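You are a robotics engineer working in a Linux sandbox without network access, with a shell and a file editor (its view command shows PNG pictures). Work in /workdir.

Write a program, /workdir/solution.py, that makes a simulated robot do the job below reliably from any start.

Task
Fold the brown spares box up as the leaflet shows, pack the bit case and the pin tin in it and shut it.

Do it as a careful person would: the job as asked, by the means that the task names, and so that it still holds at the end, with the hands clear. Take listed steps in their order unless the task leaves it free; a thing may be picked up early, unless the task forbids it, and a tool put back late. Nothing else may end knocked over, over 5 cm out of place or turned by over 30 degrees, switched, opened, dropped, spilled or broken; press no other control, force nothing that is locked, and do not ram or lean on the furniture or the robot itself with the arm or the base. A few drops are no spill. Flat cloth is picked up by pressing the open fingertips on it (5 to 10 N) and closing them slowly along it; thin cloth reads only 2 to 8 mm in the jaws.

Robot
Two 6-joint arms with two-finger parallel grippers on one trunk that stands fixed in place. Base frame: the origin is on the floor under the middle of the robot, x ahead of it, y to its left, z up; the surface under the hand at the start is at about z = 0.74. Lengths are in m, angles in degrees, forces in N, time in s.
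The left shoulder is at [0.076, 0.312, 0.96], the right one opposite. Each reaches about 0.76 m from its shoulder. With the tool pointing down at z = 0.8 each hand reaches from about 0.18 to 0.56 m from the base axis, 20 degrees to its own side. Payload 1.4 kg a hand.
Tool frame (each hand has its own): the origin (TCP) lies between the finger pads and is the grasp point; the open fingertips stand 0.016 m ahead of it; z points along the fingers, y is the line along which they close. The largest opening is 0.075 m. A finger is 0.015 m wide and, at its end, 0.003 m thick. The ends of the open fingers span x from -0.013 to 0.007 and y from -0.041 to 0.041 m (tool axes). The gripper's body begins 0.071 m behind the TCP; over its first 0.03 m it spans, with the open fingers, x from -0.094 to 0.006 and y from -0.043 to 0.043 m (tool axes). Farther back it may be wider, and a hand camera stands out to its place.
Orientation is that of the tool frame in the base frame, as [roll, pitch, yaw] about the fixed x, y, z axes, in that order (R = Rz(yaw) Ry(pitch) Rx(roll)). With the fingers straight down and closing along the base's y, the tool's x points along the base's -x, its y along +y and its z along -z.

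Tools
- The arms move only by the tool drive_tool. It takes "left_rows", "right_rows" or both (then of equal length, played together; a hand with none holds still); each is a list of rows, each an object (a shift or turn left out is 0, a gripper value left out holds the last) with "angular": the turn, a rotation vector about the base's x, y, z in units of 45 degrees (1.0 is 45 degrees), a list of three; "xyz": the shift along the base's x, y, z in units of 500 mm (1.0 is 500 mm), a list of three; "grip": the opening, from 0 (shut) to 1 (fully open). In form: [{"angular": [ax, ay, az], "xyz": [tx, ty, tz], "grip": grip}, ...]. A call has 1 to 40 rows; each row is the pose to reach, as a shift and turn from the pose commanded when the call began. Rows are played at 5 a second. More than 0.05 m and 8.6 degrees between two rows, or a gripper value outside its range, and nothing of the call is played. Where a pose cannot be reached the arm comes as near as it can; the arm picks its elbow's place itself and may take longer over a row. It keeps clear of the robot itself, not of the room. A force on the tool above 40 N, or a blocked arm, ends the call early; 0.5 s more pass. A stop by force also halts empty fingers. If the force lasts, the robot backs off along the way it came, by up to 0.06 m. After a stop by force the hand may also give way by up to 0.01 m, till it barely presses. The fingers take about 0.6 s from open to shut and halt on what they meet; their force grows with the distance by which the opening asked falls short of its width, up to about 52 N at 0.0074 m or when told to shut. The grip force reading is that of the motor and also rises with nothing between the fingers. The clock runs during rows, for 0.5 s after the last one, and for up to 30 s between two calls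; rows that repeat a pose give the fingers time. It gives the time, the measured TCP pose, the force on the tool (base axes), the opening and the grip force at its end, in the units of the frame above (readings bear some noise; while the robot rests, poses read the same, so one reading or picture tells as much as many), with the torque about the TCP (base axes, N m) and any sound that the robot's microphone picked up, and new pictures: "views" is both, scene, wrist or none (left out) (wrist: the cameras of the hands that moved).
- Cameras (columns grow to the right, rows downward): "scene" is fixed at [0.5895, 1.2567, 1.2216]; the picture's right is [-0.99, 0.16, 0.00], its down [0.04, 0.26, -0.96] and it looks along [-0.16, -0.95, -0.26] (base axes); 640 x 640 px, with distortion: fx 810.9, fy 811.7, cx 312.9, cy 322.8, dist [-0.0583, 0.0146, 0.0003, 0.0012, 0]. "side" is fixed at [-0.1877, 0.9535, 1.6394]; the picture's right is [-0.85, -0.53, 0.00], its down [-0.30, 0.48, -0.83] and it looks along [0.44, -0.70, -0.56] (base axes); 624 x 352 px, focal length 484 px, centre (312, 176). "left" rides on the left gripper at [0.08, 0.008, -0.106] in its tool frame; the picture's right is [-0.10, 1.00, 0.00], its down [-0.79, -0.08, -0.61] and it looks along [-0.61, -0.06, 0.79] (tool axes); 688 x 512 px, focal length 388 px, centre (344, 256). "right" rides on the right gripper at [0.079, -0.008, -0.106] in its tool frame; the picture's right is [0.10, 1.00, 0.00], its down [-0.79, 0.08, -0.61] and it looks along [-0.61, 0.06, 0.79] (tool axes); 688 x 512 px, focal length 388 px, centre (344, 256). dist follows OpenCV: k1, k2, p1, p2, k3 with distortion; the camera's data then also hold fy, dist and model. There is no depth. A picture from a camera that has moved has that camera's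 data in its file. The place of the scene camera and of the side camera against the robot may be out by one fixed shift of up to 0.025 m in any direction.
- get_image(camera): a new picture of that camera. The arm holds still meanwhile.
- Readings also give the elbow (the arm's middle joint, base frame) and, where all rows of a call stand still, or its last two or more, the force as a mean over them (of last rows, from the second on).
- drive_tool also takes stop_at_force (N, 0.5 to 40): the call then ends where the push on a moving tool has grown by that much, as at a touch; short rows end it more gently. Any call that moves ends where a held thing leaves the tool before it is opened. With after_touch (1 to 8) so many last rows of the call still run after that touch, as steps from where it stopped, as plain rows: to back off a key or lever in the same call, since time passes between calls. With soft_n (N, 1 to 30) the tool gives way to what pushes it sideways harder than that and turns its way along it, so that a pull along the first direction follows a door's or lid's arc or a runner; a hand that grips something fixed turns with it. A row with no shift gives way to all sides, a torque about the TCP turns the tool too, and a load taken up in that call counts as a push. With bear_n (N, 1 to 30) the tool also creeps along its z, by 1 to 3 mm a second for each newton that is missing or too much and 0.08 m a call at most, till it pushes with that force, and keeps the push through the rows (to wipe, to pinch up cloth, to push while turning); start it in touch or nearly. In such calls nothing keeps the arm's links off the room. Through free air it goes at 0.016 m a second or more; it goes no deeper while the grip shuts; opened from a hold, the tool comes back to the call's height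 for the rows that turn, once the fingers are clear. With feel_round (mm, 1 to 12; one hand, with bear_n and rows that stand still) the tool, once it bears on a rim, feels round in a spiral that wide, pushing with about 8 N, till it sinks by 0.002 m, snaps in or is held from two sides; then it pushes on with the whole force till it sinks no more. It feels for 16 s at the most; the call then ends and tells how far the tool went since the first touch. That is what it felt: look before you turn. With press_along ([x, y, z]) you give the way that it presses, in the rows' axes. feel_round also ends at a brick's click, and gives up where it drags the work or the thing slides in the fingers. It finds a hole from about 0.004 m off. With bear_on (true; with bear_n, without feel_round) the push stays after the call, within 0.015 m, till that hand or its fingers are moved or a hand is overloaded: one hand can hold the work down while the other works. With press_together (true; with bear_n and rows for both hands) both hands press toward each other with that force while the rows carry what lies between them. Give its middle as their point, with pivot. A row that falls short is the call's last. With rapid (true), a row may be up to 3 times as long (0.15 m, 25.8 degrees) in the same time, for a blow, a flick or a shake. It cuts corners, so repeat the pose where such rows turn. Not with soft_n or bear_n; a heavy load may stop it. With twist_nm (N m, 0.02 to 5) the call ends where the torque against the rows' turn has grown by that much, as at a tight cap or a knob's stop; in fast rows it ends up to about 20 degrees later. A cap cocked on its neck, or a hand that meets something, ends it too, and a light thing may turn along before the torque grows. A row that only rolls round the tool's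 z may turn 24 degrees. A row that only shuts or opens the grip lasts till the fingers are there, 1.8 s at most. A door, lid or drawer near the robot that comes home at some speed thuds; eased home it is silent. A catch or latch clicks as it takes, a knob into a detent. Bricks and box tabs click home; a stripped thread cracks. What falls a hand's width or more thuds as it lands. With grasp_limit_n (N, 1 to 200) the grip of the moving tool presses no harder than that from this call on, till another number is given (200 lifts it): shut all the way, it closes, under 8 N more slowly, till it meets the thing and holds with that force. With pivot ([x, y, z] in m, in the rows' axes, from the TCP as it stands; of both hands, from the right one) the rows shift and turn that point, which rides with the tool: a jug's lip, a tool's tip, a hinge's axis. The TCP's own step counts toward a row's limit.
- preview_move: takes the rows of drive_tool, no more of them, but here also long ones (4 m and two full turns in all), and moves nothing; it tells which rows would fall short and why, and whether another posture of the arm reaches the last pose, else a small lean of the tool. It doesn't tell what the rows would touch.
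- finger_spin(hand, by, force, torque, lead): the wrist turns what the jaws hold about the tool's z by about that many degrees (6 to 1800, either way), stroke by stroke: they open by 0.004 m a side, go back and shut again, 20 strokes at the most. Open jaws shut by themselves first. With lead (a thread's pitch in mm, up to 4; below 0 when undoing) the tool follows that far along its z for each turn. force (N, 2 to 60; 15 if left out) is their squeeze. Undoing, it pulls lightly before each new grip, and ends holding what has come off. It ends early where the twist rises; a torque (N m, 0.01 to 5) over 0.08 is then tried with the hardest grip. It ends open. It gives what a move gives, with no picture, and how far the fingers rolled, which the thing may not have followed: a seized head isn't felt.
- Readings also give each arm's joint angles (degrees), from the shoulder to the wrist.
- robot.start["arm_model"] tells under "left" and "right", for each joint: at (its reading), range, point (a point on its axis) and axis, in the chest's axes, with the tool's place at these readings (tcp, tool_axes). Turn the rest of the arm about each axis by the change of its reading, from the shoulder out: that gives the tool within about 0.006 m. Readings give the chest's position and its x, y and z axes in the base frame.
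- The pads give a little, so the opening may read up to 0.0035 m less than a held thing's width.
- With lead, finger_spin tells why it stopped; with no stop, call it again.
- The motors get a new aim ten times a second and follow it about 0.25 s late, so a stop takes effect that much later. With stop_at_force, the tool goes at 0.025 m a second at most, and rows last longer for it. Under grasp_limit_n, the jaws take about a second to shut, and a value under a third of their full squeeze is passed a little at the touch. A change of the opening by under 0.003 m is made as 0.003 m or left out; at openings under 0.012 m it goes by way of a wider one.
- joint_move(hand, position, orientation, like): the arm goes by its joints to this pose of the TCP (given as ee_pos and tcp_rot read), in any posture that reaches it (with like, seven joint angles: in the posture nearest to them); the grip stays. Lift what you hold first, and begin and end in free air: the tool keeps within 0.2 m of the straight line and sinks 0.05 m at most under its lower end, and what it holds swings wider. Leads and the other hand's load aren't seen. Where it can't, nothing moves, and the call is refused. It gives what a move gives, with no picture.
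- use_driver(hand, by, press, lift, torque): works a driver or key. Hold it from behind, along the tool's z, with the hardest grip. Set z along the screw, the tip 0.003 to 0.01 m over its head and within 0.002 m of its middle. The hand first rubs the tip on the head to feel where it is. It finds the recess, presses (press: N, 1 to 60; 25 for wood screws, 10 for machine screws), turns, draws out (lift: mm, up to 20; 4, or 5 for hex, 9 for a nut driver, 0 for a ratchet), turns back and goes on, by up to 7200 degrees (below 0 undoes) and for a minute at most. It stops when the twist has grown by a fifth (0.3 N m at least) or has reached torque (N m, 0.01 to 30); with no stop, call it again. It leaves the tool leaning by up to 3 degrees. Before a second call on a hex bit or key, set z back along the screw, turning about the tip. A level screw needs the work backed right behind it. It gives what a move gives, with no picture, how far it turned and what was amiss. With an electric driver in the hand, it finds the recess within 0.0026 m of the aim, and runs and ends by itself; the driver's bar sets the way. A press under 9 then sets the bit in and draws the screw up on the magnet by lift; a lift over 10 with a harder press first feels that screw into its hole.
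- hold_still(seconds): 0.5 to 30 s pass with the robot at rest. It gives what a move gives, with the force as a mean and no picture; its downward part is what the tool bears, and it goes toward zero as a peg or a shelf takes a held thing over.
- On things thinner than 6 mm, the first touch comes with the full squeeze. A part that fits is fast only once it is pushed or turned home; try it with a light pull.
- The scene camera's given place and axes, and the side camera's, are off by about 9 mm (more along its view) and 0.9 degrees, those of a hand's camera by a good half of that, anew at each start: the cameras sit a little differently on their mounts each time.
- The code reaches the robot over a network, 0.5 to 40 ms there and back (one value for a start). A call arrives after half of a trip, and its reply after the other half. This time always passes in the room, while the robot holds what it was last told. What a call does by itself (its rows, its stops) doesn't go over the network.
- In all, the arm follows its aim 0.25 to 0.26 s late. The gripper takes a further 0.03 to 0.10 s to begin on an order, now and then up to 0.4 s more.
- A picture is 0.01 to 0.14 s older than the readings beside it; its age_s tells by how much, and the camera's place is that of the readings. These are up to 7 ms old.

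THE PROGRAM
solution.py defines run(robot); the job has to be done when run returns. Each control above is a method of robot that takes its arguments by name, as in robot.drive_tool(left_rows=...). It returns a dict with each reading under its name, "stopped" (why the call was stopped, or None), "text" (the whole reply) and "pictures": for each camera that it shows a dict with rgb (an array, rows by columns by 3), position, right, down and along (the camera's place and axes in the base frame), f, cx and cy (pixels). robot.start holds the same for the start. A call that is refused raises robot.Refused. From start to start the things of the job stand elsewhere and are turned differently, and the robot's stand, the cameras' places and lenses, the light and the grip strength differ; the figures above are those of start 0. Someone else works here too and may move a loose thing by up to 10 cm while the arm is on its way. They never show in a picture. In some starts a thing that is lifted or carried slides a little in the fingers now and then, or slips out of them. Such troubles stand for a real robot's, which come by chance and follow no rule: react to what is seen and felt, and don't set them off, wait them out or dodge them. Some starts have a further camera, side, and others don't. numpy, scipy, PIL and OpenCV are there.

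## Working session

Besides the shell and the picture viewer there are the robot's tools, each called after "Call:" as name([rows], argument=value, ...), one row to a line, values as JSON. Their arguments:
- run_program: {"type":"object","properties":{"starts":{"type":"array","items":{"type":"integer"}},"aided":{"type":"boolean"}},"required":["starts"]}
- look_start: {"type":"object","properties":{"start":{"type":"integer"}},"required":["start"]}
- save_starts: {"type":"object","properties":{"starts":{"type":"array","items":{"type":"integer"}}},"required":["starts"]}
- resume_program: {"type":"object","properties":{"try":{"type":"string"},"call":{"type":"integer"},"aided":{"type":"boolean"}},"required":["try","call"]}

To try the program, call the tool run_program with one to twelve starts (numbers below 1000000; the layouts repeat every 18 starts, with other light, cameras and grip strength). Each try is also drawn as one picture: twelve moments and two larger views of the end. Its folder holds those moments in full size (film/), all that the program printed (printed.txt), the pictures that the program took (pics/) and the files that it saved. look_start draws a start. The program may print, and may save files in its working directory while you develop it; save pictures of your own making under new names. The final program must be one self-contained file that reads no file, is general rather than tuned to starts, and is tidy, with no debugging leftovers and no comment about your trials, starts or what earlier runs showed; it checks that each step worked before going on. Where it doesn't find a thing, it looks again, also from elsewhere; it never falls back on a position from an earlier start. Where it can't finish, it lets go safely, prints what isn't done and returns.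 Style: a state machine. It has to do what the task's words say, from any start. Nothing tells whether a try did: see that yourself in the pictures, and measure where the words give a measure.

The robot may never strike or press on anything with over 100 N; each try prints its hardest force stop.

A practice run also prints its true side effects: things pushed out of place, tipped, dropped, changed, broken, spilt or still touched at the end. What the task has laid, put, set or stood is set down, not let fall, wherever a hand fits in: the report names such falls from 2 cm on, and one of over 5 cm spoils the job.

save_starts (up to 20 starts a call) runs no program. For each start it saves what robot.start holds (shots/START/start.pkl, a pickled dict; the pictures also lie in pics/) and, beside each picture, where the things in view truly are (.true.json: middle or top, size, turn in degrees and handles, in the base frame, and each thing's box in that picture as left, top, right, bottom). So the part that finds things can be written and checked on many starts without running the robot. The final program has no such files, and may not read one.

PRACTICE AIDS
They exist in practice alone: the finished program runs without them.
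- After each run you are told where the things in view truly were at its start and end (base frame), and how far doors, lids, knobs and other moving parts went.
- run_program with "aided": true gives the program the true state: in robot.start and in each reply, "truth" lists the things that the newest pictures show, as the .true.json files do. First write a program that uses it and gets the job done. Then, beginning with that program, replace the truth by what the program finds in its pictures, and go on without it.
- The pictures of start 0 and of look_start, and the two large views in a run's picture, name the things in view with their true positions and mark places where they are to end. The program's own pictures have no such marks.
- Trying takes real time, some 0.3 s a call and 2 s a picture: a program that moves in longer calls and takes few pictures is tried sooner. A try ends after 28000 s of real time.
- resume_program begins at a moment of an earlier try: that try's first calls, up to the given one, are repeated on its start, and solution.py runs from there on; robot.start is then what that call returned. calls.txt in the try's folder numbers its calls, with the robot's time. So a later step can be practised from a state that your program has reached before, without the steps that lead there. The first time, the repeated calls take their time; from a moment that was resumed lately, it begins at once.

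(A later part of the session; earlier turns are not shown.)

```bash
cd /workdir; cat src/3_box.py src/4_see.py
```

```text
# ---------------------------------------------------------------- the box
# Box frame: u toward the lid, v to the left, z up from the table; mm on the flat blank.

CARD = 3.0
FOLD, WALL, SIDE_FOLD, LID_FOLD, WING_FOLD, FLAP_FOLD = 61.5, 43.0, 91.5, 104.5, 87.0, 218.0
EAR_FOLD, INNER_FOLD = 58.2, -111.3


def mirrored(half):
    return half + [(u, -v) for u, v in half[::-1]]


def blank():
    """Panel name -> (parent, point on the crease, axis of the crease, outline); parents come first."""
    panels = {
        "base": (None, None, None, mirrored([(-FOLD, SIDE_FOLD), (FOLD, SIDE_FOLD)])),
        "front": ("base", (-FOLD, 0), Y, mirrored([(-104.6, 93.2), (-FOLD, 93.2)])),
        "top": ("front", (-104.6, 0), Y, mirrored([(INNER_FOLD, 89.0), (-104.6, 89.4)])),
        "inner": ("top", (INNER_FOLD, 0), Y, mirrored([(-152.4, 86.3), (INNER_FOLD, 89.0)])),
        "back": ("base", (FOLD, 0), -Y, mirrored([(FOLD, 91.8), (LID_FOLD, 91.8)])),
        "lid": ("back", (LID_FOLD, 0), -Y, mirrored([(LID_FOLD, 87.3), (FLAP_FOLD, 87.6)])),
        "flap": ("lid", (FLAP_FOLD, 0), -Y, mirrored([(FLAP_FOLD, 82.5), (253.1, 70.6)])),
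    }
    for side, e in SIDES.items():
        for name, parent, (u0, v0), axis, outline in (
                (" tab", "inner", (-152.4, 0), Y, [(-152.4, 33), (-155.4, 35), (-155.4, 66), (-152.4, 68)]),
                (" side", "base", (0, SIDE_FOLD), e * X,
                 [(-EAR_FOLD, SIDE_FOLD), (-EAR_FOLD, 135), (EAR_FOLD, 135), (EAR_FOLD, SIDE_FOLD)]),
                (" front ear", side + " side", (-EAR_FOLD, 0), Y,
                 [(-EAR_FOLD, 95.1), (-114, 95.1), (-114, 123), (-93.8, 133.1), (-EAR_FOLD, 133.1)]),
                (" back ear", side + " side", (EAR_FOLD, 0), -Y,
                 [(EAR_FOLD, 133), (89, 133), (108.9, 122.9), (108.9, 95), (EAR_FOLD, 95)]),
                (" wing", "lid", (0, WING_FOLD), e * X, [(110.6, 87), (112.6, 94.4), (118, 102.2), (129.4, 111.6),
                                                         (149.2, 122.3), (197.8, 122.3), (211.3, 87)])):
            panels[side + name] = (parent, (u0, e * v0), axis, [(u, e * v) for u, v in outline])
    return panels


def both_faces(points):
    return np.array([(u, v, z) for z in (0, CARD) for u, v in points]) * MM


def rim(outline, spacing=4.0):
    """Points along a panel's edges, on both its faces, and the edges' directions."""
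    points, directions = [], []
    for a, b in zip(np.array(outline), np.roll(outline, -1, 0)):
        length = np.linalg.norm(b - a)
        for s in np.linspace(3, length - 3, int(length / spacing)) if length > 7 else ():
            points.append(a + (b - a) * s / length)
            directions.append(np.r_[(b - a) / length, 0])
    return both_faces(points), np.array(directions * 2)


PANELS = blank()
CORNERS = {name: both_faces(panel[3]) for name, panel in PANELS.items()}
RIMS = {name: rim(panel[3]) for name, panel in PANELS.items()}


def lineage(name):
    """The creases between the base and a panel."""
    return [] if name == "base" else lineage(PANELS[name][0]) + [name]


def crease(name, angle):
    _, point, axis, _ = PANELS[name]
    return about(np.r_[point, CARD / 2] * MM, axis, angle)


@dataclass(frozen=True)
class Box:
    """Where the box stands and how far each crease is bent (degrees)."""
    pose: np.ndarray
    angles: dict = field(default_factory=lambda: dict.fromkeys(PANELS, 0.0))

    def __getitem__(self, name):
        return self.angles[name]

    def at(self, where):
        return replace(self, pose=where)

    def bent(self, angles):
        return replace(self, angles={**self.angles, **angles})

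    def local(self, name, angles=None):
        """The motion that takes a panel from the flat blank to its place, in the box frame."""
        angles, motion = {**self.angles, **(angles or {})}, np.eye(4)
        for link in lineage(name):
            motion = motion @ crease(link, angles[link])
        return motion

    def on(self, name, point, angles=None):
        """Where a point of the blank (mm) lies in the box frame, and its panel's inward normal."""
        motion = self.local(name, angles)
        return apply(motion, np.array(point) * MM) / MM, motion[:3, 2]

    def frames(self):
        frames = {"base": self.pose}
        for name, (parent, *_) in PANELS.items():
            if parent:
                frames[name] = frames[parent] @ crease(name, self[name]) if self[name] else frames[parent]
        return frames

    def solids(self):
        return [apply(frame, CORNERS[name]) for name, frame in self.frames().items()]

    def edges(self):
        """Points on all edges, the edges' directions and the names of their panels."""
        frames = self.frames()
        return (np.vstack([apply(frames[name], RIMS[name][0]) for name in PANELS]),
                np.vstack([RIMS[name][1] @ frames[name][:3, :3].T for name in PANELS]),
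                np.concatenate([[name] * len(RIMS[name][0]) for name in PANELS]))


def spring(angle, length=186.0):
    """The torque (N m) that bends a fresh crease of this length (mm) so far."""
    return 0.0046 * length / 186 * (min(angle, 15) + 0.35 * max(0, angle - 15))


# ---------------------------------------------------------------- seeing

COARSE = 4                          # pixels to a cell of the coarse search
CELL = 0.004                        # the table map's cell (m), ...
MAP_FROM, MAP_SHAPE = np.array([0.05, -0.6]), (210, 300)   # ... its first cell and its size
ITEMS = {"bit case": (74.0, 46.0, 18.0), "pin tin": (62.0, 42.0, 18.0)}


class View:
    """A hand camera's picture, sorted by colour, with the joint readings it was taken at."""

    def __init__(self, picture, arm, q):
        self.arm, self.q, self.eye = arm, q, arm.eye(q)
        self.f, self.centre = picture["f"], np.array([picture["cx"], picture["cy"]])
        red, green, blue = cv2.split(cv2.GaussianBlur(picture["rgb"].astype(np.float32), (0, 0), 0.9) + 4)
        warm, cool, lit = np.log(red / green), np.log(blue / green), np.maximum(red, np.maximum(green, blue))
        self.warmth = red - green
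        self.table = (warm < -0.04) & (cool > -0.55) & (cool < 0.08) & (lit > 35)
        self.card = (warm > 0.14) & (cool > -2.2 * warm) & (cool < -0.6 * warm) & (lit > 55)
        self.colour = {"bit case": (cool > 0.16) & (warm < -0.08) & (lit > 40),
                       "pin tin": (cool < -0.95) & (cool < -3.2 * warm) & (warm > 0.03) & (lit > 60)}
        self.votes = cv2.resize(self.card.astype(np.float32) - self.table, None, fx=1 / COARSE, fy=1 / COARSE,
                                interpolation=cv2.INTER_AREA)

    def project(self, points):
        seen = apply(inv(self.eye), points)
        return seen[..., :2] / np.maximum(seen[..., 2:], 0.02) * self.f + self.centre

    def silhouette(self, solids, scale):
        mask = np.zeros([round(n * scale) for n in self.table.shape], np.uint8)
        pixels = np.round(((self.project(np.vstack(solids)) + 0.5) * scale - 0.5) * 16).astype(np.int32)
        for corners in np.split(pixels, np.cumsum([len(solid) for solid in solids])[:-1]):
            cv2.fillConvexPoly(mask, cv2.convexHull(corners), 1, shift=4)
        return mask

    def sample(self, image, pixels, scale=1):
        at = (pixels + 0.5) * scale - 0.5
        return map_coordinates(image.astype(np.float32), [at[..., 1], at[..., 0]], order=1)

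    def mapped(self, mask, height=0.0):
        """A mask of the picture as a map of the level plane so high above the table."""
        cells = MAP_FROM + np.moveaxis(np.indices(MAP_SHAPE), 0, -1) * CELL
        return self.sample(mask, self.project(np.dstack([cells, np.full(MAP_SHAPE, TABLE + height)]))) > 0.5

    def unproject(self, pixels, height):
        rays = np.c_[(pixels - self.centre) / self.f, np.ones(len(pixels))] @ self.eye[:3, :3].T
        return self.eye[:3, 3] + rays * (TABLE + height - self.eye[2, 3]) / np.minimum(rays[:, 2:], -0.05)


def match(box, views, creases=(), step=16.0):
    """Shift the box and bend the given creases until its silhouette covers the most card
    and the least table. Gives the box and its score."""
    expected = box

    def score(trial):
        solids = trial.solids()
        covered = sum(view.votes[view.silhouette(solids, 1 / COARSE) > 0].sum() for view in views)
        return covered - sum(min(abs(trial[name] - expected[name]), 30) for name in creases)

    best = score(box)
    while step > 1.5:
        middle = np.vstack(box.solids()).mean(0)
        trials = []
        for s in (step, -step):
            trials += [box.at(pose(p=axis * s * MM) @ box.pose) for axis in (X, Y)]
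            trials += [box.at(about(middle, Z, s / 2) @ box.pose)]
            trials += [box.bent({name: np.clip(box[name] + k * s, 0, 105)}) for name in creases for k in (1, 4)]
        scores = [score(trial) for trial in trials]
        if max(scores) > best:
            box, best = trials[np.argmax(scores)], max(scores)
        else:
            step /= 2
    return box, best


def outline_errors(view, box, reach):
    """Seek the border between card and table within `reach` pixels of the box's outline.
    Gives the edge points, their panels, their normals in the picture and the borders' distances."""
    points, directions, names = box.edges()
    pixels = view.project(points)
    along = view.project(points + directions * MM) - pixels
    normals = along[:, ::-1] * (1, -1) / (np.linalg.norm(along, axis=1, keepdims=True) + 1e-9)
    mask = view.silhouette(box.solids(), 2)
    outward = view.sample(mask, pixels - 1.2 * normals, 2) - view.sample(mask, pixels + 1.2 * normals, 2)
    keep = (np.abs(outward) > 0.7) & (pixels > 4).all(1) & (pixels < np.array(view.table.shape[::-1]) - 5).all(1)
    points, names, pixels, normals = points[keep], names[keep], pixels[keep], (normals * np.sign(outward)[:, None])[keep]

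    steps = np.arange(-reach - 1.5, reach + 1.6, 0.5)
    profile = view.sample(view.warmth, pixels[:, None] + steps[:, None] * normals[:, None])
    drop, steps = profile[:, :-4] - profile[:, 4:], steps[2:-2]
    i = np.clip((drop * np.exp(-0.5 * (steps / reach) ** 2)).argmax(1), 1, len(steps) - 2)
    before, peak, after = (drop[np.arange(len(i)), i + k] for k in (-1, 0, 1))
    errors = steps[i] + 0.25 * np.clip((before - after) / np.minimum(before - 2 * peak + after, -1e-6), -2, 2)
    found = pixels + errors[:, None] * normals
    good = ((peak > 9) & (view.sample(view.table, found + 3 * normals) > 0.5)
            & (view.sample(view.card, found - 3 * normals) + view.sample(view.card, found - 6 * normals) > 0.5))
    return points[good], names[good], normals[good], errors[good]


def refine(box, views, creases=(), free=(0, 1, 5), reaches=(10, 6, 4, 3)):
    """Fit the box's pose (the `free` ones of three shifts and three turns) and the given creases
    to the borders seen. Gives the box, the number of borders and the share of them that it meets."""
    expected, errors = box, np.zeros(0)
    stiffness = np.r_[np.array([1 / 0.02] * 3 + [1 / 0.1] * 3)[list(free)], [1 / 0.02] * len(creases)] ** 2
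    for reach in reaches:
        frames, origin, rates, errors = box.frames(), box.pose[:3, 3], [], []
        for view in views:
            points, names, normals, error = outline_errors(view, box, reach)
            seen = apply(inv(view.eye), points)
            slope = np.c_[normals, -(normals * seen[:, :2]).sum(1) / seen[:, 2]] * view.f / seen[:, 2:]
            slope = slope @ view.eye[:3, :3].T
            columns = [np.c_[slope, np.cross(points - origin, slope)][:, free]]
            for name in creases:
                _, point, axis, _ = PANELS[name]
                lever = points - apply(frames[name], np.r_[point, CARD / 2] * MM)
                moves = np.isin(names, [panel for panel in PANELS if name in lineage(panel)])
                columns.append((moves * (np.cross(lever, slope) @ frames[name][:3, :3] @ axis))[:, None])
            rates.append(np.hstack(columns))
            errors.append(error)
        rates, errors = np.vstack(rates), np.concatenate(errors)
        if len(errors) < 30:
            return box, len(errors), 0.0
        pull = np.r_[np.zeros(len(free)), [np.radians(expected[name] - box[name]) for name in creases]]
        change = np.zeros(len(pull))
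        for _ in range(6):
            weights = 1 / (1 + ((errors - rates @ change) / (reach / 3)) ** 2)
            change = np.linalg.solve(rates.T * weights @ rates + np.diag(stiffness),
                                     rates.T @ (weights * errors) + stiffness * pull)
        errors = errors - rates @ change
        motion = np.zeros(6)
        motion[list(free)] = change[:len(free)]
        box = box.at(pose(expm(motion[3:]) @ box.pose[:3, :3], origin + motion[:3]))
        box = box.bent({name: box[name] + np.degrees(d) for name, d in zip(creases, change[len(free):])})
    return box, len(errors), np.mean(np.abs(errors) < 1.5)


def search(box, views):
    """The box's pose with nothing known of where it stands, or None if there is no card in sight."""
    seen = [(view.mapped(view.card), view.mapped(view.table)) for view in views]
    cells = sum(card.astype(int) - table for card, table in seen) > 0
    cells[round((0.68 - MAP_FROM[0]) / CELL):] = False
    cells = cv2.morphologyEx(cells.astype(np.uint8), cv2.MORPH_OPEN, np.ones((9, 9), np.uint8))
    count, _, stats, middles = cv2.connectedComponentsWithStats(cells)
    if count < 2:
        return None
    middle = MAP_FROM + middles[1 + stats[1:, cv2.CC_STAT_AREA].argmax()][::-1] * CELL
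    offset = pose(p=-np.vstack(box.at(np.eye(4)).solids()).mean(0) * (1, 1, 0))
    return max((match(box.at(on_table(*middle, yaw) @ offset), views, step=32) for yaw in range(0, 360, 45)),
               key=lambda found: found[1])[0]


def find_item(name, view):
    """The pose of an item lying on the table (x along its length) and how far its
    outline is from the item's size (mm), or None."""
    length, width, height = ITEMS[name]
    mask = cv2.morphologyEx(view.colour[name].astype(np.uint8), cv2.MORPH_OPEN, np.ones((2, 2), np.uint8))
    count, labels = cv2.connectedComponents(cv2.dilate(mask, np.ones((9, 9), np.uint8)))
    found = []
    for label in range(1, count):
        pixels = np.argwhere((labels == label) & (mask > 0))[:, ::-1].astype(np.float32)
        if len(pixels) < 150:
            continue
        pixels = cv2.convexHull(pixels)[:, 0]
        top, waist = ((view.unproject(pixels, h * MM)[:, :2] / MM).astype(np.float32) for h in (height, height / 2))
        area, footprint = cv2.intersectConvexConvex(top, waist)
        if area > 0.3 * length * width:
            middle, size, yaw = cv2.minAreaRect(footprint)
            misfit = abs(max(size) - length) + abs(min(size) - width)
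            found.append((on_table(*np.array(middle) * MM, yaw + 90 * (size[0] < size[1])), misfit))
    return min(found, key=lambda item: item[1], default=None)


def item_solid(name, where):
    length, width, height = ITEMS[name]
    return apply(where, np.array(list(product((-length / 2, length / 2), (-width / 2, width / 2), (0, height)))) * MM)


def footprint(solids):
    """The table map's cells under the solids."""
    cells = np.zeros(MAP_SHAPE, np.uint8)
    for solid in solids:
        corners = np.round((solid[:, 1::-1] - MAP_FROM[::-1]) / CELL).astype(np.int32)
        cv2.fillConvexPoly(cells, cv2.convexHull(corners), 1)
    return cells > 0


def distance_to(cells):
    return cv2.distanceTransform((~cells).astype(np.uint8), cv2.DIST_L2, 5) * CELL


def look_up(table_map, points):
    return map_coordinates(table_map, ((points[:, :2] - MAP_FROM) / CELL).T, order=1, mode="nearest")
```

```bash
cd /workdir; cat src/5_base.py dev/w.py dev/t1.py
```

```text
# ---------------------------------------------------------------- keeping track

HEAD_ROOM = 1.03   # nothing on the table is higher than this


def parked(side):
    return Way(pose(hand(0, 15), (0.22, SIDES[side] * 0.40, 0.98)))


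def viewpoint(target, heading, out, height, roll=0.0):
    """The hand's waypoint for a picture of `target` from `out` short of it and `height` above it."""
    rot = hand(heading, bearing((height, out)) - 26) @ turn(Z, roll)
    eye = np.r_[target[:2], TABLE + height] - turn(Z, heading) @ X * out
    return Way(pose(rot, eye - rot @ (0.08, 0, -0.106)), WIDE)


def between(ways, spacing=0.025):
    """The waypoints with others put in between them."""
    dense = ways[:1]
    for a, b in zip(ways, ways[1:]):
        distance, angle = gap(a.pose, b.pose)
        count = int(max(distance / spacing, angle / 15)) + 1
        dense += [a.toward(b, (i + 1) / count) for i in range(count)]
    return dense


class Bench:
    """The robot at its table: what it knows of the room, the box and the items, and how it finds out."""

    def __init__(self, robot):
        self.rig, self.box, self.items = Rig(robot), None, {}
        self.play = self.rig.play
        x, y = MAP_FROM[:, None, None] + np.indices(MAP_SHAPE) * CELL
        self.room = distance_to((x > 0.65) | (x > 0.29) & (y < -0.19))
        self.calibrated = False

    def fits(self, side, ways, avoid=None):
        """Whether the hand can follow these waypoints clear of the deck, the room and the points to avoid."""
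        q = None
        for way in between(ways):
            points = way.hull()
            low = points[points[:, 2] < HEAD_ROOM]
            if (((low[:, 0] < PLATFORM[0]) & (low[:, 2] < PLATFORM[1])).any()
                    or (look_up(self.room, low) < 0.008).any()
                    or avoid is not None and avoid.query(points)[0].min() < 0.007):
                return False
            q, margin = self.rig[side].ik(way.pose, q)
            if margin < 3:
                return False
        return True

    def risen(self, side, mm=0):
        """The hand's waypoint, free of any push, so much higher."""
        return self.rig[side].way.pressing(0).up(mm)

    def lift(self, *sides, by=70):
        self.play({side: [self.risen(side), self.risen(side, 10), self.risen(side, by)] for side in sides}, 0.12)

    def travel(self, ways):
        """Take the hands to these waypoints by way of free air."""
        paths = {}
        for side, way in ways.items():
            now = self.risen(side)
            paths[side] = [now.up(max(0, (min(TABLE + 0.15, way.pose[2, 3]) - now.pose[2, 3]) / MM)), way]
        self.play(paths, 0.22, 42, 0.4)

    def park(self, *sides):
        self.travel({side: parked(side) for side in sides})

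    def survey(self):
        """Pictures of the whole table."""
        views = []
        for y, heading in ((0.30, 0), (0.13, 0)):
            self.travel({side: Way(pose(hand(-e * heading, 8), (0.30 - 0.15 * (y - 0.13) * (e < 0), e * y, 1.03)), WIDE)
                         for side, e in SIDES.items()})
            views += [self.rig.view(side) for side in SIDES]
        return views

    def blank_views(self, side, box):
        """Pictures of the flat blank from postures that between them move every joint,
        each with the blank's pose as it sees it."""
        arm, rng, sights = self.rig[side], np.random.default_rng(0), []
        for roll in (0, -40, -75, -100, -20, 35, 70, 100, 30):
            for _ in range(120):
                target = apply(box.pose, (rng.uniform(-0.02, 0.08), 0, 0))
                rot = (turn(Z, arm.facing(target)) @ turn(Y, -rng.uniform(0, 32)) @ turn(X, rng.uniform(-25, 25))
                       @ turn(Z, arm.sign * roll * rng.uniform(0.8, 1)) @ DOWN)
                eye = target - rot @ (-0.38, 0, 0.92) * rng.uniform(0.21, 0.31)
                way = Way(pose(rot, eye - rot @ (0.08, 0, -0.106)), WIDE)
                x, y, z = way.pose[:3, 3]
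                if z > TABLE + 0.07 and arm.sign * y > -0.12 and x > 0.22 and self.fits(side, [arm.way, way][::-1]):
                    self.play({side: [way]}, 0.22, 42, 0.4)
                    view = self.rig.view(side)
                    found, borders, share = refine(match(box, [view])[0], [view], free=range(6),
                                                   reaches=(24, 14, 8, 5, 3, 3))
                    if borders > 100 and share > 0.85:
                        sights.append((view, inv(view.eye) @ found.pose))
                    break
        return sights

    def calibrate(self):
        """Find the blank, and the joint offsets and camera mounts that make all pictures of it agree."""
        box = search(Box(np.eye(4)), self.survey())
        if box is None:
            raise Trouble("no blank in sight")
        sights = []
        for side in SIDES:
            self.park(OTHER[side])
            sights += self.blank_views(side, box)
        if min(sum(view.arm is self.rig[side] for view, _ in sights) for side in SIDES) < 5:
            raise Trouble("too few good pictures of the blank")

        def adopt(x):
            for arm, errors in zip(self.rig.arms.values(), x[3:].reshape(2, 12)):
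                arm.mount_error, arm.offsets = errors[:6], errors[6:]
            return box.pose @ twist((x[0], x[1], 0, 0, 0, x[2]))

        def residuals(x):
            blank_pose, misses = adopt(x), []
            for view, seen in sights:
                miss = seen @ inv(blank_pose) @ view.arm.eye(view.q)
                turned = logm(miss[:3, :3])
                misses += [(miss[:3, 3] + np.cross(turned, (0, 0, 0.15))) / 0.0005, turned / np.radians(0.15)]
            spread = np.r_[0.05, 0.05, 0.1, np.tile([0.004] * 3 + [0.007] * 3 + [0.01] * 3 + [0.035] * 3, 2)]
            return np.r_[np.concatenate(misses), x / spread]

        fit = least_squares(residuals, np.zeros(27), x_scale=0.01, loss="soft_l1", f_scale=2, max_nfev=12)
        agreed = fit.fun[:6 * len(sights)].std() < 2.2
        self.box = box.at(adopt(fit.x * agreed))
        for arm in self.rig.arms.values():
            arm.way = replace(arm.way, pose=arm.fk(arm.read_joints(arm.command) + arm.offsets))
        if not agreed:
            raise Trouble("the pictures of the blank disagree")
        for view, _ in sights:
            view.eye = view.arm.eye(view.q)
        self.map_room([view for view, _ in sights] + self.survey())
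        self.calibrated = True

    def map_room(self, views):
        """Note the items, and take as free only what shows bare table, the blank or an item."""
        for name in ITEMS:
            self.note_item(name, views)
        loose = self.box.solids() + [item_solid(name, where) for name, where in self.items.items()]
        free = np.any([view.mapped(view.table) for view in views], 0) | (distance_to(footprint(loose)) < 0.012)
        free[:round((0.28 - MAP_FROM[0]) / CELL)] = True
        self.room = distance_to(cv2.morphologyEx((~free).astype(np.uint8), cv2.MORPH_OPEN, np.ones((9, 9))) > 0)

    def note_item(self, name, views):
        """Note the item's pose from the picture that shows it best. Gives the misfit there (mm)."""
        found = [item for item in (find_item(name, view) for view in views) if item]
        where, misfit = min(found, key=lambda item: item[1], default=(None, np.inf))
        if misfit < 30:
            self.items[name] = where
        return misfit

    def lookouts(self, side):
        """The waypoints from which this hand can look at the box, the best first."""
        target = apply(self.box.pose, (0.015, 0, 0))
        ways = (viewpoint(target, -SIDES[side] * heading, out, height)
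                for heading, out, height in ((78, 0.215, 0.27), (55, 0.2, 0.3), (95, 0.2, 0.31), (35, 0.17, 0.31)))
        return (way for way in ways if self.fits(side, [way]))

    def look(self, expected=None, sides=SIDES):
        """Find the box again, and how far the creases are bent that were to come to the expected angles."""
        expected, views = expected or {}, []
        lookouts = {side: self.lookouts(side) for side in sides}
        for attempt in range(3):
            ways = {side: way for side in sides if (way := next(lookouts[side], None))}
            if ways:
                self.travel(ways)
            views = [self.rig.view(side) for side in ways] + views if ways else self.survey()
            guesses = [self.box.bent(expected), self.box] if expected else [self.box]
            if attempt:
                guesses += [found for guess in guesses if (found := search(guess, views))]
            box = max((match(guess, views, expected) for guess in guesses), key=lambda found: found[1])[0]
            box, borders, share = refine(box, views, expected)
            if borders > 60 * len(sides) and share > 0.7:
                self.box = box
                for name in ITEMS:
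                    self.glimpse(name, views)
                return views
        raise Trouble("the box is not to be seen")

    def glimpse(self, name, views):
        """Note the item's pose if one of the pictures shows all of it."""
        known = dict(self.items)
        if self.note_item(name, views) > 8:
            self.items = known



# ======== dev wrapper
import pickle, os, time
np.set_printoptions(linewidth=200,suppress=True,precision=1)
class Spy:
    NAMES={'front':'front wall','top':'wall top','inner':'inner wall','back':'back wall','flap':'lid flap','left wing':'left lid wing','right wing':'right lid wing'}
    def __init__(s,robot): s.r=robot; s.n=0; s.truth={}; s.start=robot.start; s.Refused=robot.Refused; s.t=0; s.off=None; s.seen={}; s.tr(robot.start)
    def tr(s,o):
        s.t=o.get('t',s.t)
        for t in o.get('truth') or []: s.truth[t['name'].replace('brown spares box','B')]=t
    def __getattr__(s,k):
        f=getattr(s.r,k)
        def g(**a):
            o=f(**a); s.n+=1; s.tr(o); s.last=o
            if k=='drive_tool':
                extra=[l for l in o['text'].split('\n') if not l.startswith(('t:','left_','right_','chest','head p','left joints allow','right joints allow','stops so far','stopped in'))]
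                if extra or o['stopped']: print(f'  #{s.n} >>',o['stopped'],extra)
            return o
        return g
    def ang(s,n): return s.truth.get('B '+s.NAMES.get(n,n),{}).get('now',0)
    def pose(s,n='B'):
        b=s.truth[n]; T=on_table(*b['centre'][:2],b['yaw']+90*(n=='B'))
        return T if s.off is None else s.off@T
    def changes(s):
        o=' '.join(''.join(w[0] for w in k[2:].split())+'=%.0f'%t['now'] for k,t in sorted(s.truth.items()) if 'now' in t and abs(t['now']-s.seen.get(k,0))>=1.5)
        s.seen.update({k:t['now'] for k,t in s.truth.items() if 'now' in t and abs(t['now']-s.seen.get(k,0))>=1.5}); return o
    def boxerr(s,B):
        if 'B' not in s.truth: return ''
        d=inv(B)@s.pose(); return 'box[%.0f %.0f %.0f]'%(*(d[:2,3]*1000),yaw_of(d))+(' t%s'%s.truth['B']['tilt'] if s.truth['B']['tilt'] else '')
def short(n): return ''.join(w[0] for w in n.split()) if ' ' in n else n
def spy_on(job,spy):
    rig=job.rig; play0=Rig.play; keep=[]
    def play(paths,*a,**k):
        try: return play0(rig,paths,*a,**k)
        finally:
            if job.box is not None and job.calibrated:
                o=[]
                for h in paths:
                    A=rig[h]; T=inv(job.box.pose)@A.tool
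                    if T[2,3]<.17 and (VERBOSE or A.way.push.any()): o.append(f"{h[0]} {apply(T,A.way.point)*1000} F{np.round(job.box.pose[:3,:3].T@spy.last[h+'_force']).astype(int)} w{A.opening:.1f}")
                c=spy.changes()
                if o or c: print(f'  #{spy.n}',*o,c,spy.boxerr(job.box.pose))
    job.play=rig.play=play
    def view(side):
        v=Rig.view(rig,side); p=spy.last['pictures'][side]
        pickle.dump(dict(pic={k:p[k] for k in('rgb','f','cx','cy')},eye=v.eye,q=v.q,side=side,truth=spy.truth,off=spy.off,box=job.box and (job.box.pose,job.box.angles)),open(f'view{spy.n:03d}.pkl','wb')); return v
    rig.view=view
    def look(expected=None,*a,**k):
        r=type(job).look(job,expected,*a,**k); b=job.box
        print(f'  #{spy.n} t={spy.t:.0f} saw {b.pose[:2,3]*1000} {yaw_of(b.pose):.1f}',spy.boxerr(b.pose),' '.join(f'{short(n)}={b[n]:.0f}/{spy.ang(n):.0f}' for n in expected or ()),spy.changes()); return r
    job.look=look
def save(job,spy):
    d={k:v for k,v in job.__dict__.items() if k not in('rig','play','look','box')}
    arms={h:{**a.__dict__,'way':a.way.__dict__} for h,a in job.rig.arms.items()}
    pickle.dump(dict(d=d,arms=arms,box=job.box and job.box.__dict__,spy={k:getattr(spy,k) for k in('n','truth','off','seen')}),open(f'state{spy.n}.pkl','wb'))
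def load(job,spy,f):
    S=pickle.load(open(f,'rb')); job.__dict__.update(S['d']); job.box=Box(**S['box']); spy.__dict__.update(S['spy'])
    for h,a in S['arms'].items(): job.rig[h].__dict__.update(a); job.rig[h].way=Way(**a['way'])
VERBOSE=True
_refine=refine
def refine(*a,**k):
    r=_refine(*a,**k); print('   refine',r[1],round(r[2],2)); return r
_ls=least_squares
def least_squares(*a,**k):
    r=_ls(*a,**k); n=len(r.fun)-27; print('cal rms',r.fun[:n].std().round(2),n//6,np.degrees(r.x[9:15]),np.degrees(r.x[21:])); return r
def run(robot):
    spy=Spy(robot); job=Bench(spy); spy_on(job,spy); t0=time.time()
    r0=job.rig['left'].read; job.rig.relax(); print('relax',gap(r0,job.rig['left'].read))
    job.calibrate(); spy.off=job.box.pose@inv(spy.pose()); print(spy.boxerr(job.box.pose),(job.box.pose-inv(spy.off)@job.box.pose)[:2,3]*1000,yaw_of(spy.off))
    for n in ITEMS: print(n,n in job.items and (inv(spy.pose(n))@job.items[n])[:2,3]*1000,n in job.items and yaw_of(inv(spy.pose(n))@job.items[n]))
    job.look(); save(job,spy); print('time',spy.t,time.time()-t0,time.process_time())
```

```bash
cd /workdir; cat dev/steps.py
```

```text
OTHER={'left':'right','right':'left'}
def move_item(g,h,name,to,yaw_to=0):
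    t=g.truth[name]; c=np.array(t['centre'][:2])+[.0083,-.0036]; yaw=(t['yaw']+90)%180-90
    def T(p,yaw,z): R=grip_frame(yaw,8,yaw); return pose(R,np.r_[p,.74+z]-R@TIP)
    g.play({h:[(T(c,yaw,.08),.07),T(c,yaw,.004)]},speed=.2,spin=40,log=False)
    g.play({h:[(None,.03)]},grasp_limit_n=25,hold=4)
    g.play({h:[T(c,yaw,.05),T(to,yaw_to,.05),T(to,yaw_to,.004)]},speed=.15,hold=2)
    g.play({h:[(None,.07),T(to,yaw_to,.09)]},grasp_limit_n=200,log=False)
def drag(g,goal,f=6):
    def P(h,B,z): 
        e=SIDES[h]; R=grip_frame(-e*15,15,-e*50); return pose(R,apply(B,[0,e*.112,z])-R@TIP)
    g.play({h:[(P(h,g.B,.07),0),P(h,g.B,.015)] for h in SIDES},speed=.2,log=False)
    g.play({h:[P(h,g.B,.003),(P(h,g.B,.003),0,(0,0,-f))] for h in SIDES},speed=.05)
    d=[apply(goal,[0,e*.112,0])-apply(g.B,[0,e*.112,0]) for e in (1,-1)]
    g.play({h:[(P(h,goal,.003),0,g.B[:3,:3].T@(unit(x)*f*.5)+[0,0,-f])] for h,x in zip(SIDES,d)},speed=.05)
    g.play({h:[P(h,goal,.003),P(h,goal,.06)] for h in SIDES},speed=.1,log=False)
def pinch_lift(g,h,top=24,press=22,grip=15):
    e=SIDES[h]; vi=66; F=(0,0,-press)
    def P(vi,z,th,w):
        R=turn(X,e*th)@grip_frame(0,max(0,th-10)*.6-1,0); off=np.array([.003,-e*w/2*MM,0]); g.off={h:off}
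        return g.B@pose(R,np.array([0,e*vi,z])*MM-R@(TIP+off))
    g.play({h:[(P(vi-2,70,-2,75),.075),P(vi-2,15,-4,75)]},speed=.15,log=False)
    g.play({h:[P(vi-2,4,-4,75),(P(vi-2,3,-4,75),.075,F)]},speed=.05)
    g.play({h:[(P(vi,3,-4,68),.05,F)]*2+[(P(vi,3,th,68),.05,F) for th in np.arange(-4,-.9,.5)]},speed=.05,grasp_limit_n=grip,hold=0)
    w0=g.arms[h].opening*1000; d0=w0-43.5; path=[]
    for a in np.arange(4,60,4):
        d=np.array([d0+43.5*np.cos(np.radians(a)),43.5*np.sin(np.radians(a))-1.5]); w=np.hypot(*d); th=np.degrees(np.arctan2(d[1],d[0]))
        if th>top: break
        path.append((P(vi,3,th,w),.05,F)); last=th
    g.play({h:path},speed=.08,spin=25,hold=3)
    g.play({h:[(P(vi,3,last,75),.075,F),P(vi,3,last,75),P(vi,10,last,75),P(vi,50,10,75)]},speed=.1,grasp_limit_n=200); g.off={}
def fold_side(g,h,wait=4):
    o=OTHER[h]; e=SIDES[h]; H=g.hold(o,0,e*5); L=lambda v,z:g.side(h,0,v,z)
    g.play({h:[(g.side(h,0,130,70,15),0),L(152,25)],o:[H(80),H(20)]},speed=.2,log=False)
    g.play({o:[H(3),H(3,(0,0,-18))],h:[L(145,12),L(138,2.5)]},speed=.06)
    def arc(a,r=30,f=5):
        a=np.radians(a); return (L(91.5+r*np.cos(a)+3*np.sin(a),1.5+r*np.sin(a)-3*np.cos(a)),0,(0,-e*f*np.sin(a),f*np.cos(a)))
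    g.play({h:[L(131,3),arc(12,38,1)]+[arc(a,max(30,40-a/5),min(5,a/8)) for a in range(20,136,8)]+[arc(138)]},speed=.05,hold=5*wait)
    g.play({h:[arc(a,f=0) for a in range(135,55,-15)]+[L(120,60)]},speed=.1)

def fold_ear(g,h,end,wait=3):
    e=SIDES[h]; k={'front':-1,'back':1}[end]; name=f'{h} {end} ear'
    def P(a,f=0,dz=0,r=36):
        p,n=g.on(name,(k*(58.2+r),e*108,-7),**{name:a})
        if k>0: return (g.at(p+[0,0,dz],e*45,12,-e*45),0,n*f)
        t=np.clip(a/135,0,1); return (g.at(p+[0,0,dz],-e*(110+15*t),30-18*t,-e*(105-60*t)),0,n*f)
    a0=-35 if k<0 else -25
    g.play({h:[P(a0,dz=60),P(a0)]},speed=.15,log=False)
    g.play({h:[P(a,3*(a>0)) for a in list(range(a0,136,12))+[138]]},speed=.07,hold=5*wait)
    g.play({h:[P(a) for a in range(135,44,-15)]+[P(45,dz=60)]},speed=.12)
def press(g,h,u,v,f=18,**k):
    H=g.hold(h,u,v,**k); g.play({h:[H(80),H(15)]},speed=.2,log=False); g.play({h:[H(3),H(3,(0,0,-f))]},speed=.06,log=False)
def sweep(g,h,k,r=54,top=90,wait=4,edge=89):
    e=SIDES[h]; o=OTHER[h]; v=edge-13
    off=np.array([0,e*.0375,0]); g.off={h:off}
    def arc(a,v=v,f=1,r0=r):
        r=r0+max(0,a-30)*.2
        t=np.radians(a); F=f*.0046*(min(a,15)+.35*max(0,a-15))/r*1000; rho=-k*a/3.5
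        c=np.array((k*(61.5+r*np.cos(t)),e*v,1.5+r*np.sin(t))); p=c+turn(Y,rho)@[k*10*np.sin(t*.7),0,-8]; p[2]=max(p[2],5)
        R=turn(Y,rho)@turn(X,-e*60)@grip_frame(0,-14 if k<0 else 0)
        return (g.B@pose(R,p*MM-R@(TIP+off)),.075,(-k*F*np.sin(t),-e*f*a/30,F*np.cos(t)))
    a=arc(0,edge+25,0)[0]
    th=g.ang(o+' side'); p,n=g.on(o+' side',(0,-e*107,1.5))
    R=turn(X,e*(90-th))@grip_frame(0,5,0); T=g.B@pose(R,p*MM-R@TIP)
    up=lambda T,z:pose(p=(0,0,z))@T
    g.play({h:[(up(a,.07),.075),up(a,.01)],o:[(up(T,.06),.03),T]},speed=.15,log=False)
    M=g.B@about(np.array([253 if k<0 else -62,0,0])*MM,Y,5 if k<0 else -10)@about(p*MM,X,e*18)@inv(g.B)
    g.play({o:[(T,0)]*3+[M@T],h:[a]},speed=.05,spin=15,grasp_limit_n=200)
    g.play({h:[arc(0,f=0)]},speed=.06); g.pic(h)
    g.play({o:[up(T,.005)]},speed=.04,spin=15)
    g.play({o:[(None,.03),up(T,.06)]},speed=.08); g.pic(h)
    press(g,o,5,-e*50,24,lean=28)
    g.play({h:[arc(a) for a in np.linspace(15,60,6)]},speed=.06)
    g.play({h:[arc(a) for a in np.linspace(65,top,5)]},speed=.06,hold=5*wait); g.pic(h)
    g.play({h:[arc(a,f=0) for a in range(81,53,-9)]+[arc(54,140,0)]},speed=.1); g.lift(h); g.off={}
def roll(g,v=36,d=24,out=22):
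    def P(th,phi,lean,F,w=None,gap=0):
        p,n=g.on('inner',(-111.3-d,v,-gap-3*max(0,np.cos(np.radians(phi)))),front=th,top=phi/2,inner=phi/2)
        l=np.radians(lean)
        if w is None: w=(p[0]+63.5)/np.cos(l)
        R=turn(Y,-lean)@grip_frame(-90,out,-90); g.off={'left':np.array([.003,0,0])}
        return (g.B@pose(R,p*MM-R@(TIP+[.003,w/2*MM,0])),w*MM,(F[0],0,F[1]))
    th=g.ang('front wall'); a=P(th-4,0,19,(0,0),0,12)
    g.play({'left':[(pose(p=(-.01,0,.06))@a[0],0),a]},speed=.12)
    g.play({'left':[P(t,0,24,((t-th)/(88-th)*2.4,0),0) for t in np.linspace(th,88,6)]},speed=.06)
    g.play({'left':[P(88,f,24,(2.8,-f/14),min(50,f*2)) for f in range(10,51,10)]},speed=.06)
    g.play({'left':[P(88,f,22,(3,-f/12),50) for f in range(60,91,10)]},speed=.06)
    def Q(z,w,lean,fz,fu=0):
        R=turn(Y,-lean)@grip_frame(-90,out,-90)
        return (g.B@pose(R,np.array([-64,v,z])*MM-R@(TIP+[.003,-w/2*MM,0])),w*MM,(fu,0,-fz))
    g.play({'left':[Q(28,40,15,8,2),Q(24,36,8,6,1),Q(20,33,3,4)]},speed=.04)
def clamp(g,h,u=15,f=12):
    e=SIDES[h]
    def P(th):
        p,n=g.on(h+' side',(u,e*107,1.5),**{h+' side':th}); R=turn(X,-e*(90-th))@grip_frame(0,3,0); return g.B@pose(R,p*MM-R@TIP)
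    T=P(g.ang(h+' side')); up=lambda T,z:pose(p=(0,0,z))@T
    g.play({h:[(up(T,.07),.03),T]},speed=.15,log=False)
    g.play({h:[(T,0)]*3+[(T,0,(0,0,-f)),(P(88),0,(0,0,-f))]},speed=.05,spin=20)
def unclamp(g,h):
    g.play({h:[(None,0),(None,.03)]},log=False); g.lift(h)
def slide(g,h,goal):
    T=g.arms[h].goal[0]; g.play({h:[T,goal@inv(g.B)@T]},speed=.06,spin=15,hold=2)

def latch(g,v=36,out=22):
    def Q(z,w,lean,fz,fu=0):
        R=turn(Y,-lean)@grip_frame(-90,out,-90)
        return (g.B@pose(R,np.array([-64,v,z])*MM-R@(TIP+[.003,-w/2*MM,0])),w*MM,(fu,0,-fz))
    g.play({'left':[Q(17,26,0,3),Q(15,22,0,2)]},speed=.01,hold=1,log=False)
    g.play({'left':[(Q(13,10,0,4)[0],0,(0,0,-2))]},speed=.01,hold=5,grasp_limit_n=200)
    unclamp(g,'right')
    H=g.hold('right',-52,-52,lean=30,to=85,head=15)
    g.play({'right':[H(90),H(55)]},speed=.1,log=False); g.play({'right':[H(48),H(47,(0,0,-18))]},speed=.05)
    for w in (8,3,8,3,7):
        o=g.play({'left':[(None,w*MM,(0,0,-8))]},hold=6)
        if 'click' in o['text']: break
    else: raise Halt()
    g.play({'left':[(None,w*MM),(None,.03)]},log=False); g.off={}; g.lift('left','right',by=.06)
def up(T,z): return pose(p=(0,0,z))@T
def grab(g,h,v=50,lean=35):
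    e=SIDES[h]; T=g.at((-58.3,e*v,24),-e*90,lean,-e*90)
    g.play({h:[(up(T,.06),.035),T]},speed=.12,log=False)
    g.play({h:[(None,0)]},hold=3,grasp_limit_n=200); g.held=inv(g.B)@T
def spring(a,L=186): return .0046*L/186*(min(a,15)+.35*max(0,a-15))
def back_up(g,h='left',r=105,top=115,wait=3,v=108):
    e=SIDES[h]; o=OTHER[h]; off=np.array([0,e*.0375,0]); g.off={h:off}
    def arc(a,v=v,f=1):
        l=min(a/4,15)+max(0,a-105); b=a-l; t=np.radians(a); F=f*spring(b)/r*1000 if a<=105 else f*spring(l)/(r-43)*1000; rho=-a/3.5
        c=g.on('lid',(61.5+r,e*v,1.5),back=b,lid=l)[0]; p=c+turn(Y,rho)@[10*np.sin(t*.7),0,-8]; p[2]=max(p[2],6)
        R=turn(Y,rho)@turn(X,-e*60)@grip_frame(0,10)
        return (g.B@pose(R,p*MM-R@(TIP+off)),.075,(-F*np.sin(t),-e*f*a/60,F*np.cos(t)))
    a=arc(0,v+35,0)[0]; T=g.B@g.held
    M=g.B@about(np.array([-63,0,0])*MM,Y,-9)@g.held
    g.play({h:[(up(a,.07),.075),up(a,.01)],o:[M]},speed=.15,spin=30)
    g.play({h:[up(a,.005),up(arc(0,f=0)[0],.005)]},speed=.06); g.pic(h)
    g.play({o:[(T,0,(0,0,-12))],h:[arc(15)]},speed=.04,spin=15)
    g.play({h:[arc(a) for a in np.linspace(20,60,5)]},speed=.08)
    g.play({h:[arc(a) for a in np.linspace(70,top,6)]},speed=.08,hold=5*wait); g.pic(h)
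    g.play({h:[arc(a,f=0) for a in range(top-10,55,-10)]+[arc(55,160,0)]},speed=.1); g.lift(h); g.off={}
def slide(g,h,goal):
    g.play({h:[(g.B@g.held,0,(0,0,-1)),(goal@g.held,0,(0,0,-1))]},speed=.06,spin=15,hold=2); g.B=goal
def tilted(B,t): return B@about(np.array([-63,0,0])*MM,Y,-t)
def wing_grip(h,obl=45,s=70,r=20):
    e=SIDES[h]; o=np.radians(obl); z=np.array([-np.cos(o),-e*np.sin(o),0]); x=np.array([-np.sin(o),e*np.cos(o),0]); R=np.c_[x,np.cross(z,x),z]
    return pose(R,np.array([104.5+s,e*(87+r),1.5])*MM-R@TIP)
def flap_grip(h,obl=25,v=40,r=14):
    e=SIDES[h]; o=np.radians(obl); z=np.array([-np.cos(o),-e*np.sin(o),0]); x=np.array([-np.sin(o),e*np.cos(o),0]); R=np.c_[x,np.cross(z,x),z]
    return pose(R,np.array([218+r,e*v,1.5])*MM-R@TIP)
def back(T,d): return T@pose(p=(0,0,-d))
def W(g,h,th,b,l,t=0): return tilted(g.B,t)@panel_pose(h+' wing',{'back':b,'lid':l,h+' wing':th})@wing_grip(h)
def take_wing(g,h,b,l,tilt=0):
    T=W(g,h,0,b,l,tilt); paths={}
    if tilt: T[:3,:3]=W(g,h,0,b,l+8,tilt)[:3,:3]; paths[OTHER[h]]=[(tilted(g.B,tilt)@g.held,0,(0,0,-3))]
    g.play({**paths,h:[(pose(p=g.B[:3,1]*SIDES[h]*.04)@T,.05)]},speed=.15,spin=40); g.pic(h)
    g.play({h:[T]},speed=.08); g.play({h:[(None,0)]},hold=3)
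def crease_lid(g,h,b,top=84):
    def L(l,f=1):
        F=f*spring(l,175)/.043; return (W(g,h,0,b,l),0,(F*np.sin(np.radians(b)),0,-F*np.cos(np.radians(b))))
    g.play({h:[L(30)],OTHER[h]:[(g.B@g.held,0,(-2,0,-12))]},speed=.08,spin=25)
    g.play({h:[L(a) for a in (45,60,75,top)]},speed=.08,spin=25,hold=15); g.pic('scene'); print(g.state(True))
    g.play({h:[L(70,.6),L(55,.2),L(44,0)]},speed=.08,spin=25)
def twist_wing(g,h,b,l,top=138,end=84,wait=4):
    g.play({h:[W(g,h,th,b,l) for th in np.linspace(10,top,12)]},speed=.1,spin=40,hold=5*wait); g.pic('scene'); print(g.state(True))
    g.play({h:[W(g,h,th,b,l) for th in np.linspace(top,end,6)]},speed=.1,spin=40)
def leave_wing(g,h,b,l):
    T=W(g,h,84,b,l); g.play({h:[T,(None,.025),back(T,.06)]},speed=.1)
def twist_flap(g,h,b,l,top=112,wait=4,end=163,obl=15):
    G_=flap_grip(h,obl)
    def P(th):
        m=np.clip(end-20-b-l-th*.8,end-b-l-top,0)/2; return g.B@panel_pose('flap',{'back':b+m,'lid':l+m,'flap':th})@G_
    g.play({h:[(up(P(0),.04),.05)]},speed=.15,spin=40); g.pic(h)
    g.play({h:[P(0)]},speed=.08); g.play({h:[(None,0)]},hold=3)
    g.play({h:[P(th) for th in np.linspace(10,top,12)]},speed=.1,spin=40,hold=5*wait); g.pic('scene'); print(g.state(True))
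    g.play({h:[P(th) for th in np.linspace(top,62,6)]},speed=.1,spin=40)
    g.play({h:[(None,.03),back(P(62),.05)]},speed=.1)
def release(g,h):
    g.play({h:[(g.B@g.held,0),(None,.035)]},log=False); g.lift(h)
def pack(g,h,name,v,lean=15,u=0):
    e=SIDES[h]; t=g.truth[name]; c=np.array(t['centre'][:2])+[.0083,-.0036]; rad=np.degrees(np.arctan2(c[1]-e*.3,c[0]-.06)); yaw=(t['yaw']-rad+90)%180-90+rad
    def T(p,yaw,z): R=grip_frame(yaw,lean,yaw); return pose(R,np.r_[p,.74+z]-R@TIP)
    to=apply(g.B,[u*MM,v*MM,0])[:2]; y2=np.degrees(yaw_of(g.B)); via=apply(g.B,[-.02,e*.15,0])[:2]; via2=apply(g.B,[-.02,v*MM,0])[:2]
    g.play({h:[(T(c,yaw,.09),.07),T(c,yaw,.005)]},speed=.2,spin=40,log=False)
    g.play({h:[(None,.03)]},grasp_limit_n=25,hold=4); w=g.arms[h].opening
    g.play({h:[T(c,yaw,.07),T(via,y2,.07),T(via2,y2,.07)]},speed=.15,hold=2)
    g.play({h:[T(to,y2,.04),T(to,y2,.008)]},speed=.08,hold=2)
    g.play({h:[(None,w+.009),(None,w+.009),T(to,y2,.03),T(via2,y2,.07),T(via,y2,.09)]},grasp_limit_n=200)
def split(T): b=np.interp(T,[87,127,135,145,155,165,180],[44,67,74,81,86,88,89]); return {'back':b,'lid':T-b}
def side_forks(g,end=152,s2=66,r=16,dv1=30):
    def P(h,T,dv,f=1,gap=0):
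        e=SIDES[h]; M=panel_pose('lid',split(T)); n=M[:3,2]; t=np.radians(T)
        r2=np.interp(T,[87,118],[-2,r]); dz=min(33,(r2+np.interp(T,[118,130],[0,2]))/max(.01,-np.cos(t))) if T>118 else 33
        p=apply(M,np.array([104.5+s2,e*(87+dv),r2-gap])*MM); w=np.hypot(dz,dv1); R=turn(X,-e*np.degrees(np.arctan2(dz,dv1)))@grip_frame(0,5,0)
        F=f*n*max(0,T-87)*.0022/.09/2+[0,-e*2*np.clip(1-dv/3,0,1)*f,0]
        return (g.B@pose(R,p-R@(TIP+[np.interp(T,[87,125],[.006,.003]),e*w/2*MM,0])),w*MM,F)
    g.play({h:[(pose(p=g.B[:3,1]*e*.05)@P(h,87,12,0,15)[0],.045),P(h,87,12,0,15)] for h,e in SIDES.items()},speed=.15,spin=40)
    for a in ((90,100,110),(118,124),(130,136),(144,end)):
        g.play({h:[P(h,T,np.interp(T,[100,120],[11,0])) for T in a] for h in SIDES},speed=.05,hold=2)
def lid_finger(g,h,T,s=75,w=60,lam=30,v=56,f=1.5,gap=0):
    e=SIDES[h]; M=panel_pose('lid',split(T)); p=apply(M,np.array([104.5+s,e*v,-gap])*MM); R=turn(X,-e*lam)@grip_frame(0,5,0)
    return (g.B@pose(R,p-R@(TIP+[.006,-e*w/2*MM,0])),w*MM,f*M[:3,2])
def ridge(g,T,f,a=22,d=21,v=-5,out=30,gap=0,k=0,Fz=0,w=None,lean=None):
    A={**split(T),'flap':f}; L=panel_pose('lid',A); M=panel_pose('flap',A)
    p1=apply(L,np.array([218-a,v,-gap-(3 if w is None else 0)])*MM); p2=apply(M,np.array([218+d,v,-gap])*MM); D=p1-p2
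    r=p2-apply(L,[.1045,0,0]); F=np.linalg.solve([M[[0,2],2],[-r[2],r[0]]],[max(0,f-60)*.0041/d*1000,.0043*(A['lid']-40)])*k
    if w is None: w=np.linalg.norm(D)/MM; lean=np.degrees(np.arctan2(D[2],D[0]))
    R=turn(Y,-lean)@grip_frame(90,out,90); s=np.sign(R[0,1]); g.off={'right':np.array([.003,0,0])}
    return (g.B@pose(R,p1-R@(TIP+[.003,s*w/2*MM,0])),w*MM,np.array([F[0],0,F[1]])+Fz*L[:3,2])
def backstop(g,du=0,z=33,f=0,v=-5):
    return (g.at((68+du,v,z),-75,32,-125),0,(-f,0,0))
def tuck(g,T=149):
    g.play({h:[lid_finger(g,h,T+2,f=.7)] for h in SIDES},speed=.04)
    a=lid_finger(g,'right',T,f=0); r=ridge(g,T,62,gap=12)
    g.play({'left':[lid_finger(g,'left',T+2,f=1.5)],'right':[(up(a[0],.04),.06)]},speed=.08)
    g.play({'right':[(up(r[0],.01),r[1]),r]},speed=.12,spin=40); g.pic('right')
    g.play({'right':[ridge(g,T,62)]},speed=.04)
    a=lid_finger(g,'left',T,f=0); b=backstop(g,12)
    g.play({'left':[(up(a[0],.03),.06),(up(b[0],.06),0),b]},speed=.12,spin=40); g.pic('left')
    g.play({'left':[backstop(g,0)]},speed=.04)
    for fs in ((70,80),(88,95),(100,104)):
        P=[ridge(g,T,f,k=.45) for f in fs]
        g.play({'right':P,'left':[backstop(g,f=max(0,p[2][0]-1)) for p in P]},speed=.03,spin=15); print(P[-1][2])
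    g.pic('right')
    for ts in ((152,157),(160,163),(165,167)):
        P=[ridge(g,t,104,k=.45) for t in ts]
        g.play({'right':P,'left':[backstop(g,f=p[2][0]-1) for p in P]},speed=.03,spin=15)
    g.pic('right')
    g.play({'right':[ridge(g,167,104,w=42,lean=18,Fz=2),ridge(g,167,104,w=55,lean=5,Fz=2)],'left':[backstop(g,f=1)]},speed=.03,spin=15); g.pic('right')
    g.play({'right':[ridge(g,t,90,w=55,lean=5,Fz=3) for t in (174,180)]+[ridge(g,180,90,w=55,lean=5,Fz=6)]},speed=.03,hold=10); g.pic('right')
    g.off={}; g.play({'left':[backstop(g,8)]},log=False); g.lift('left','right')
```

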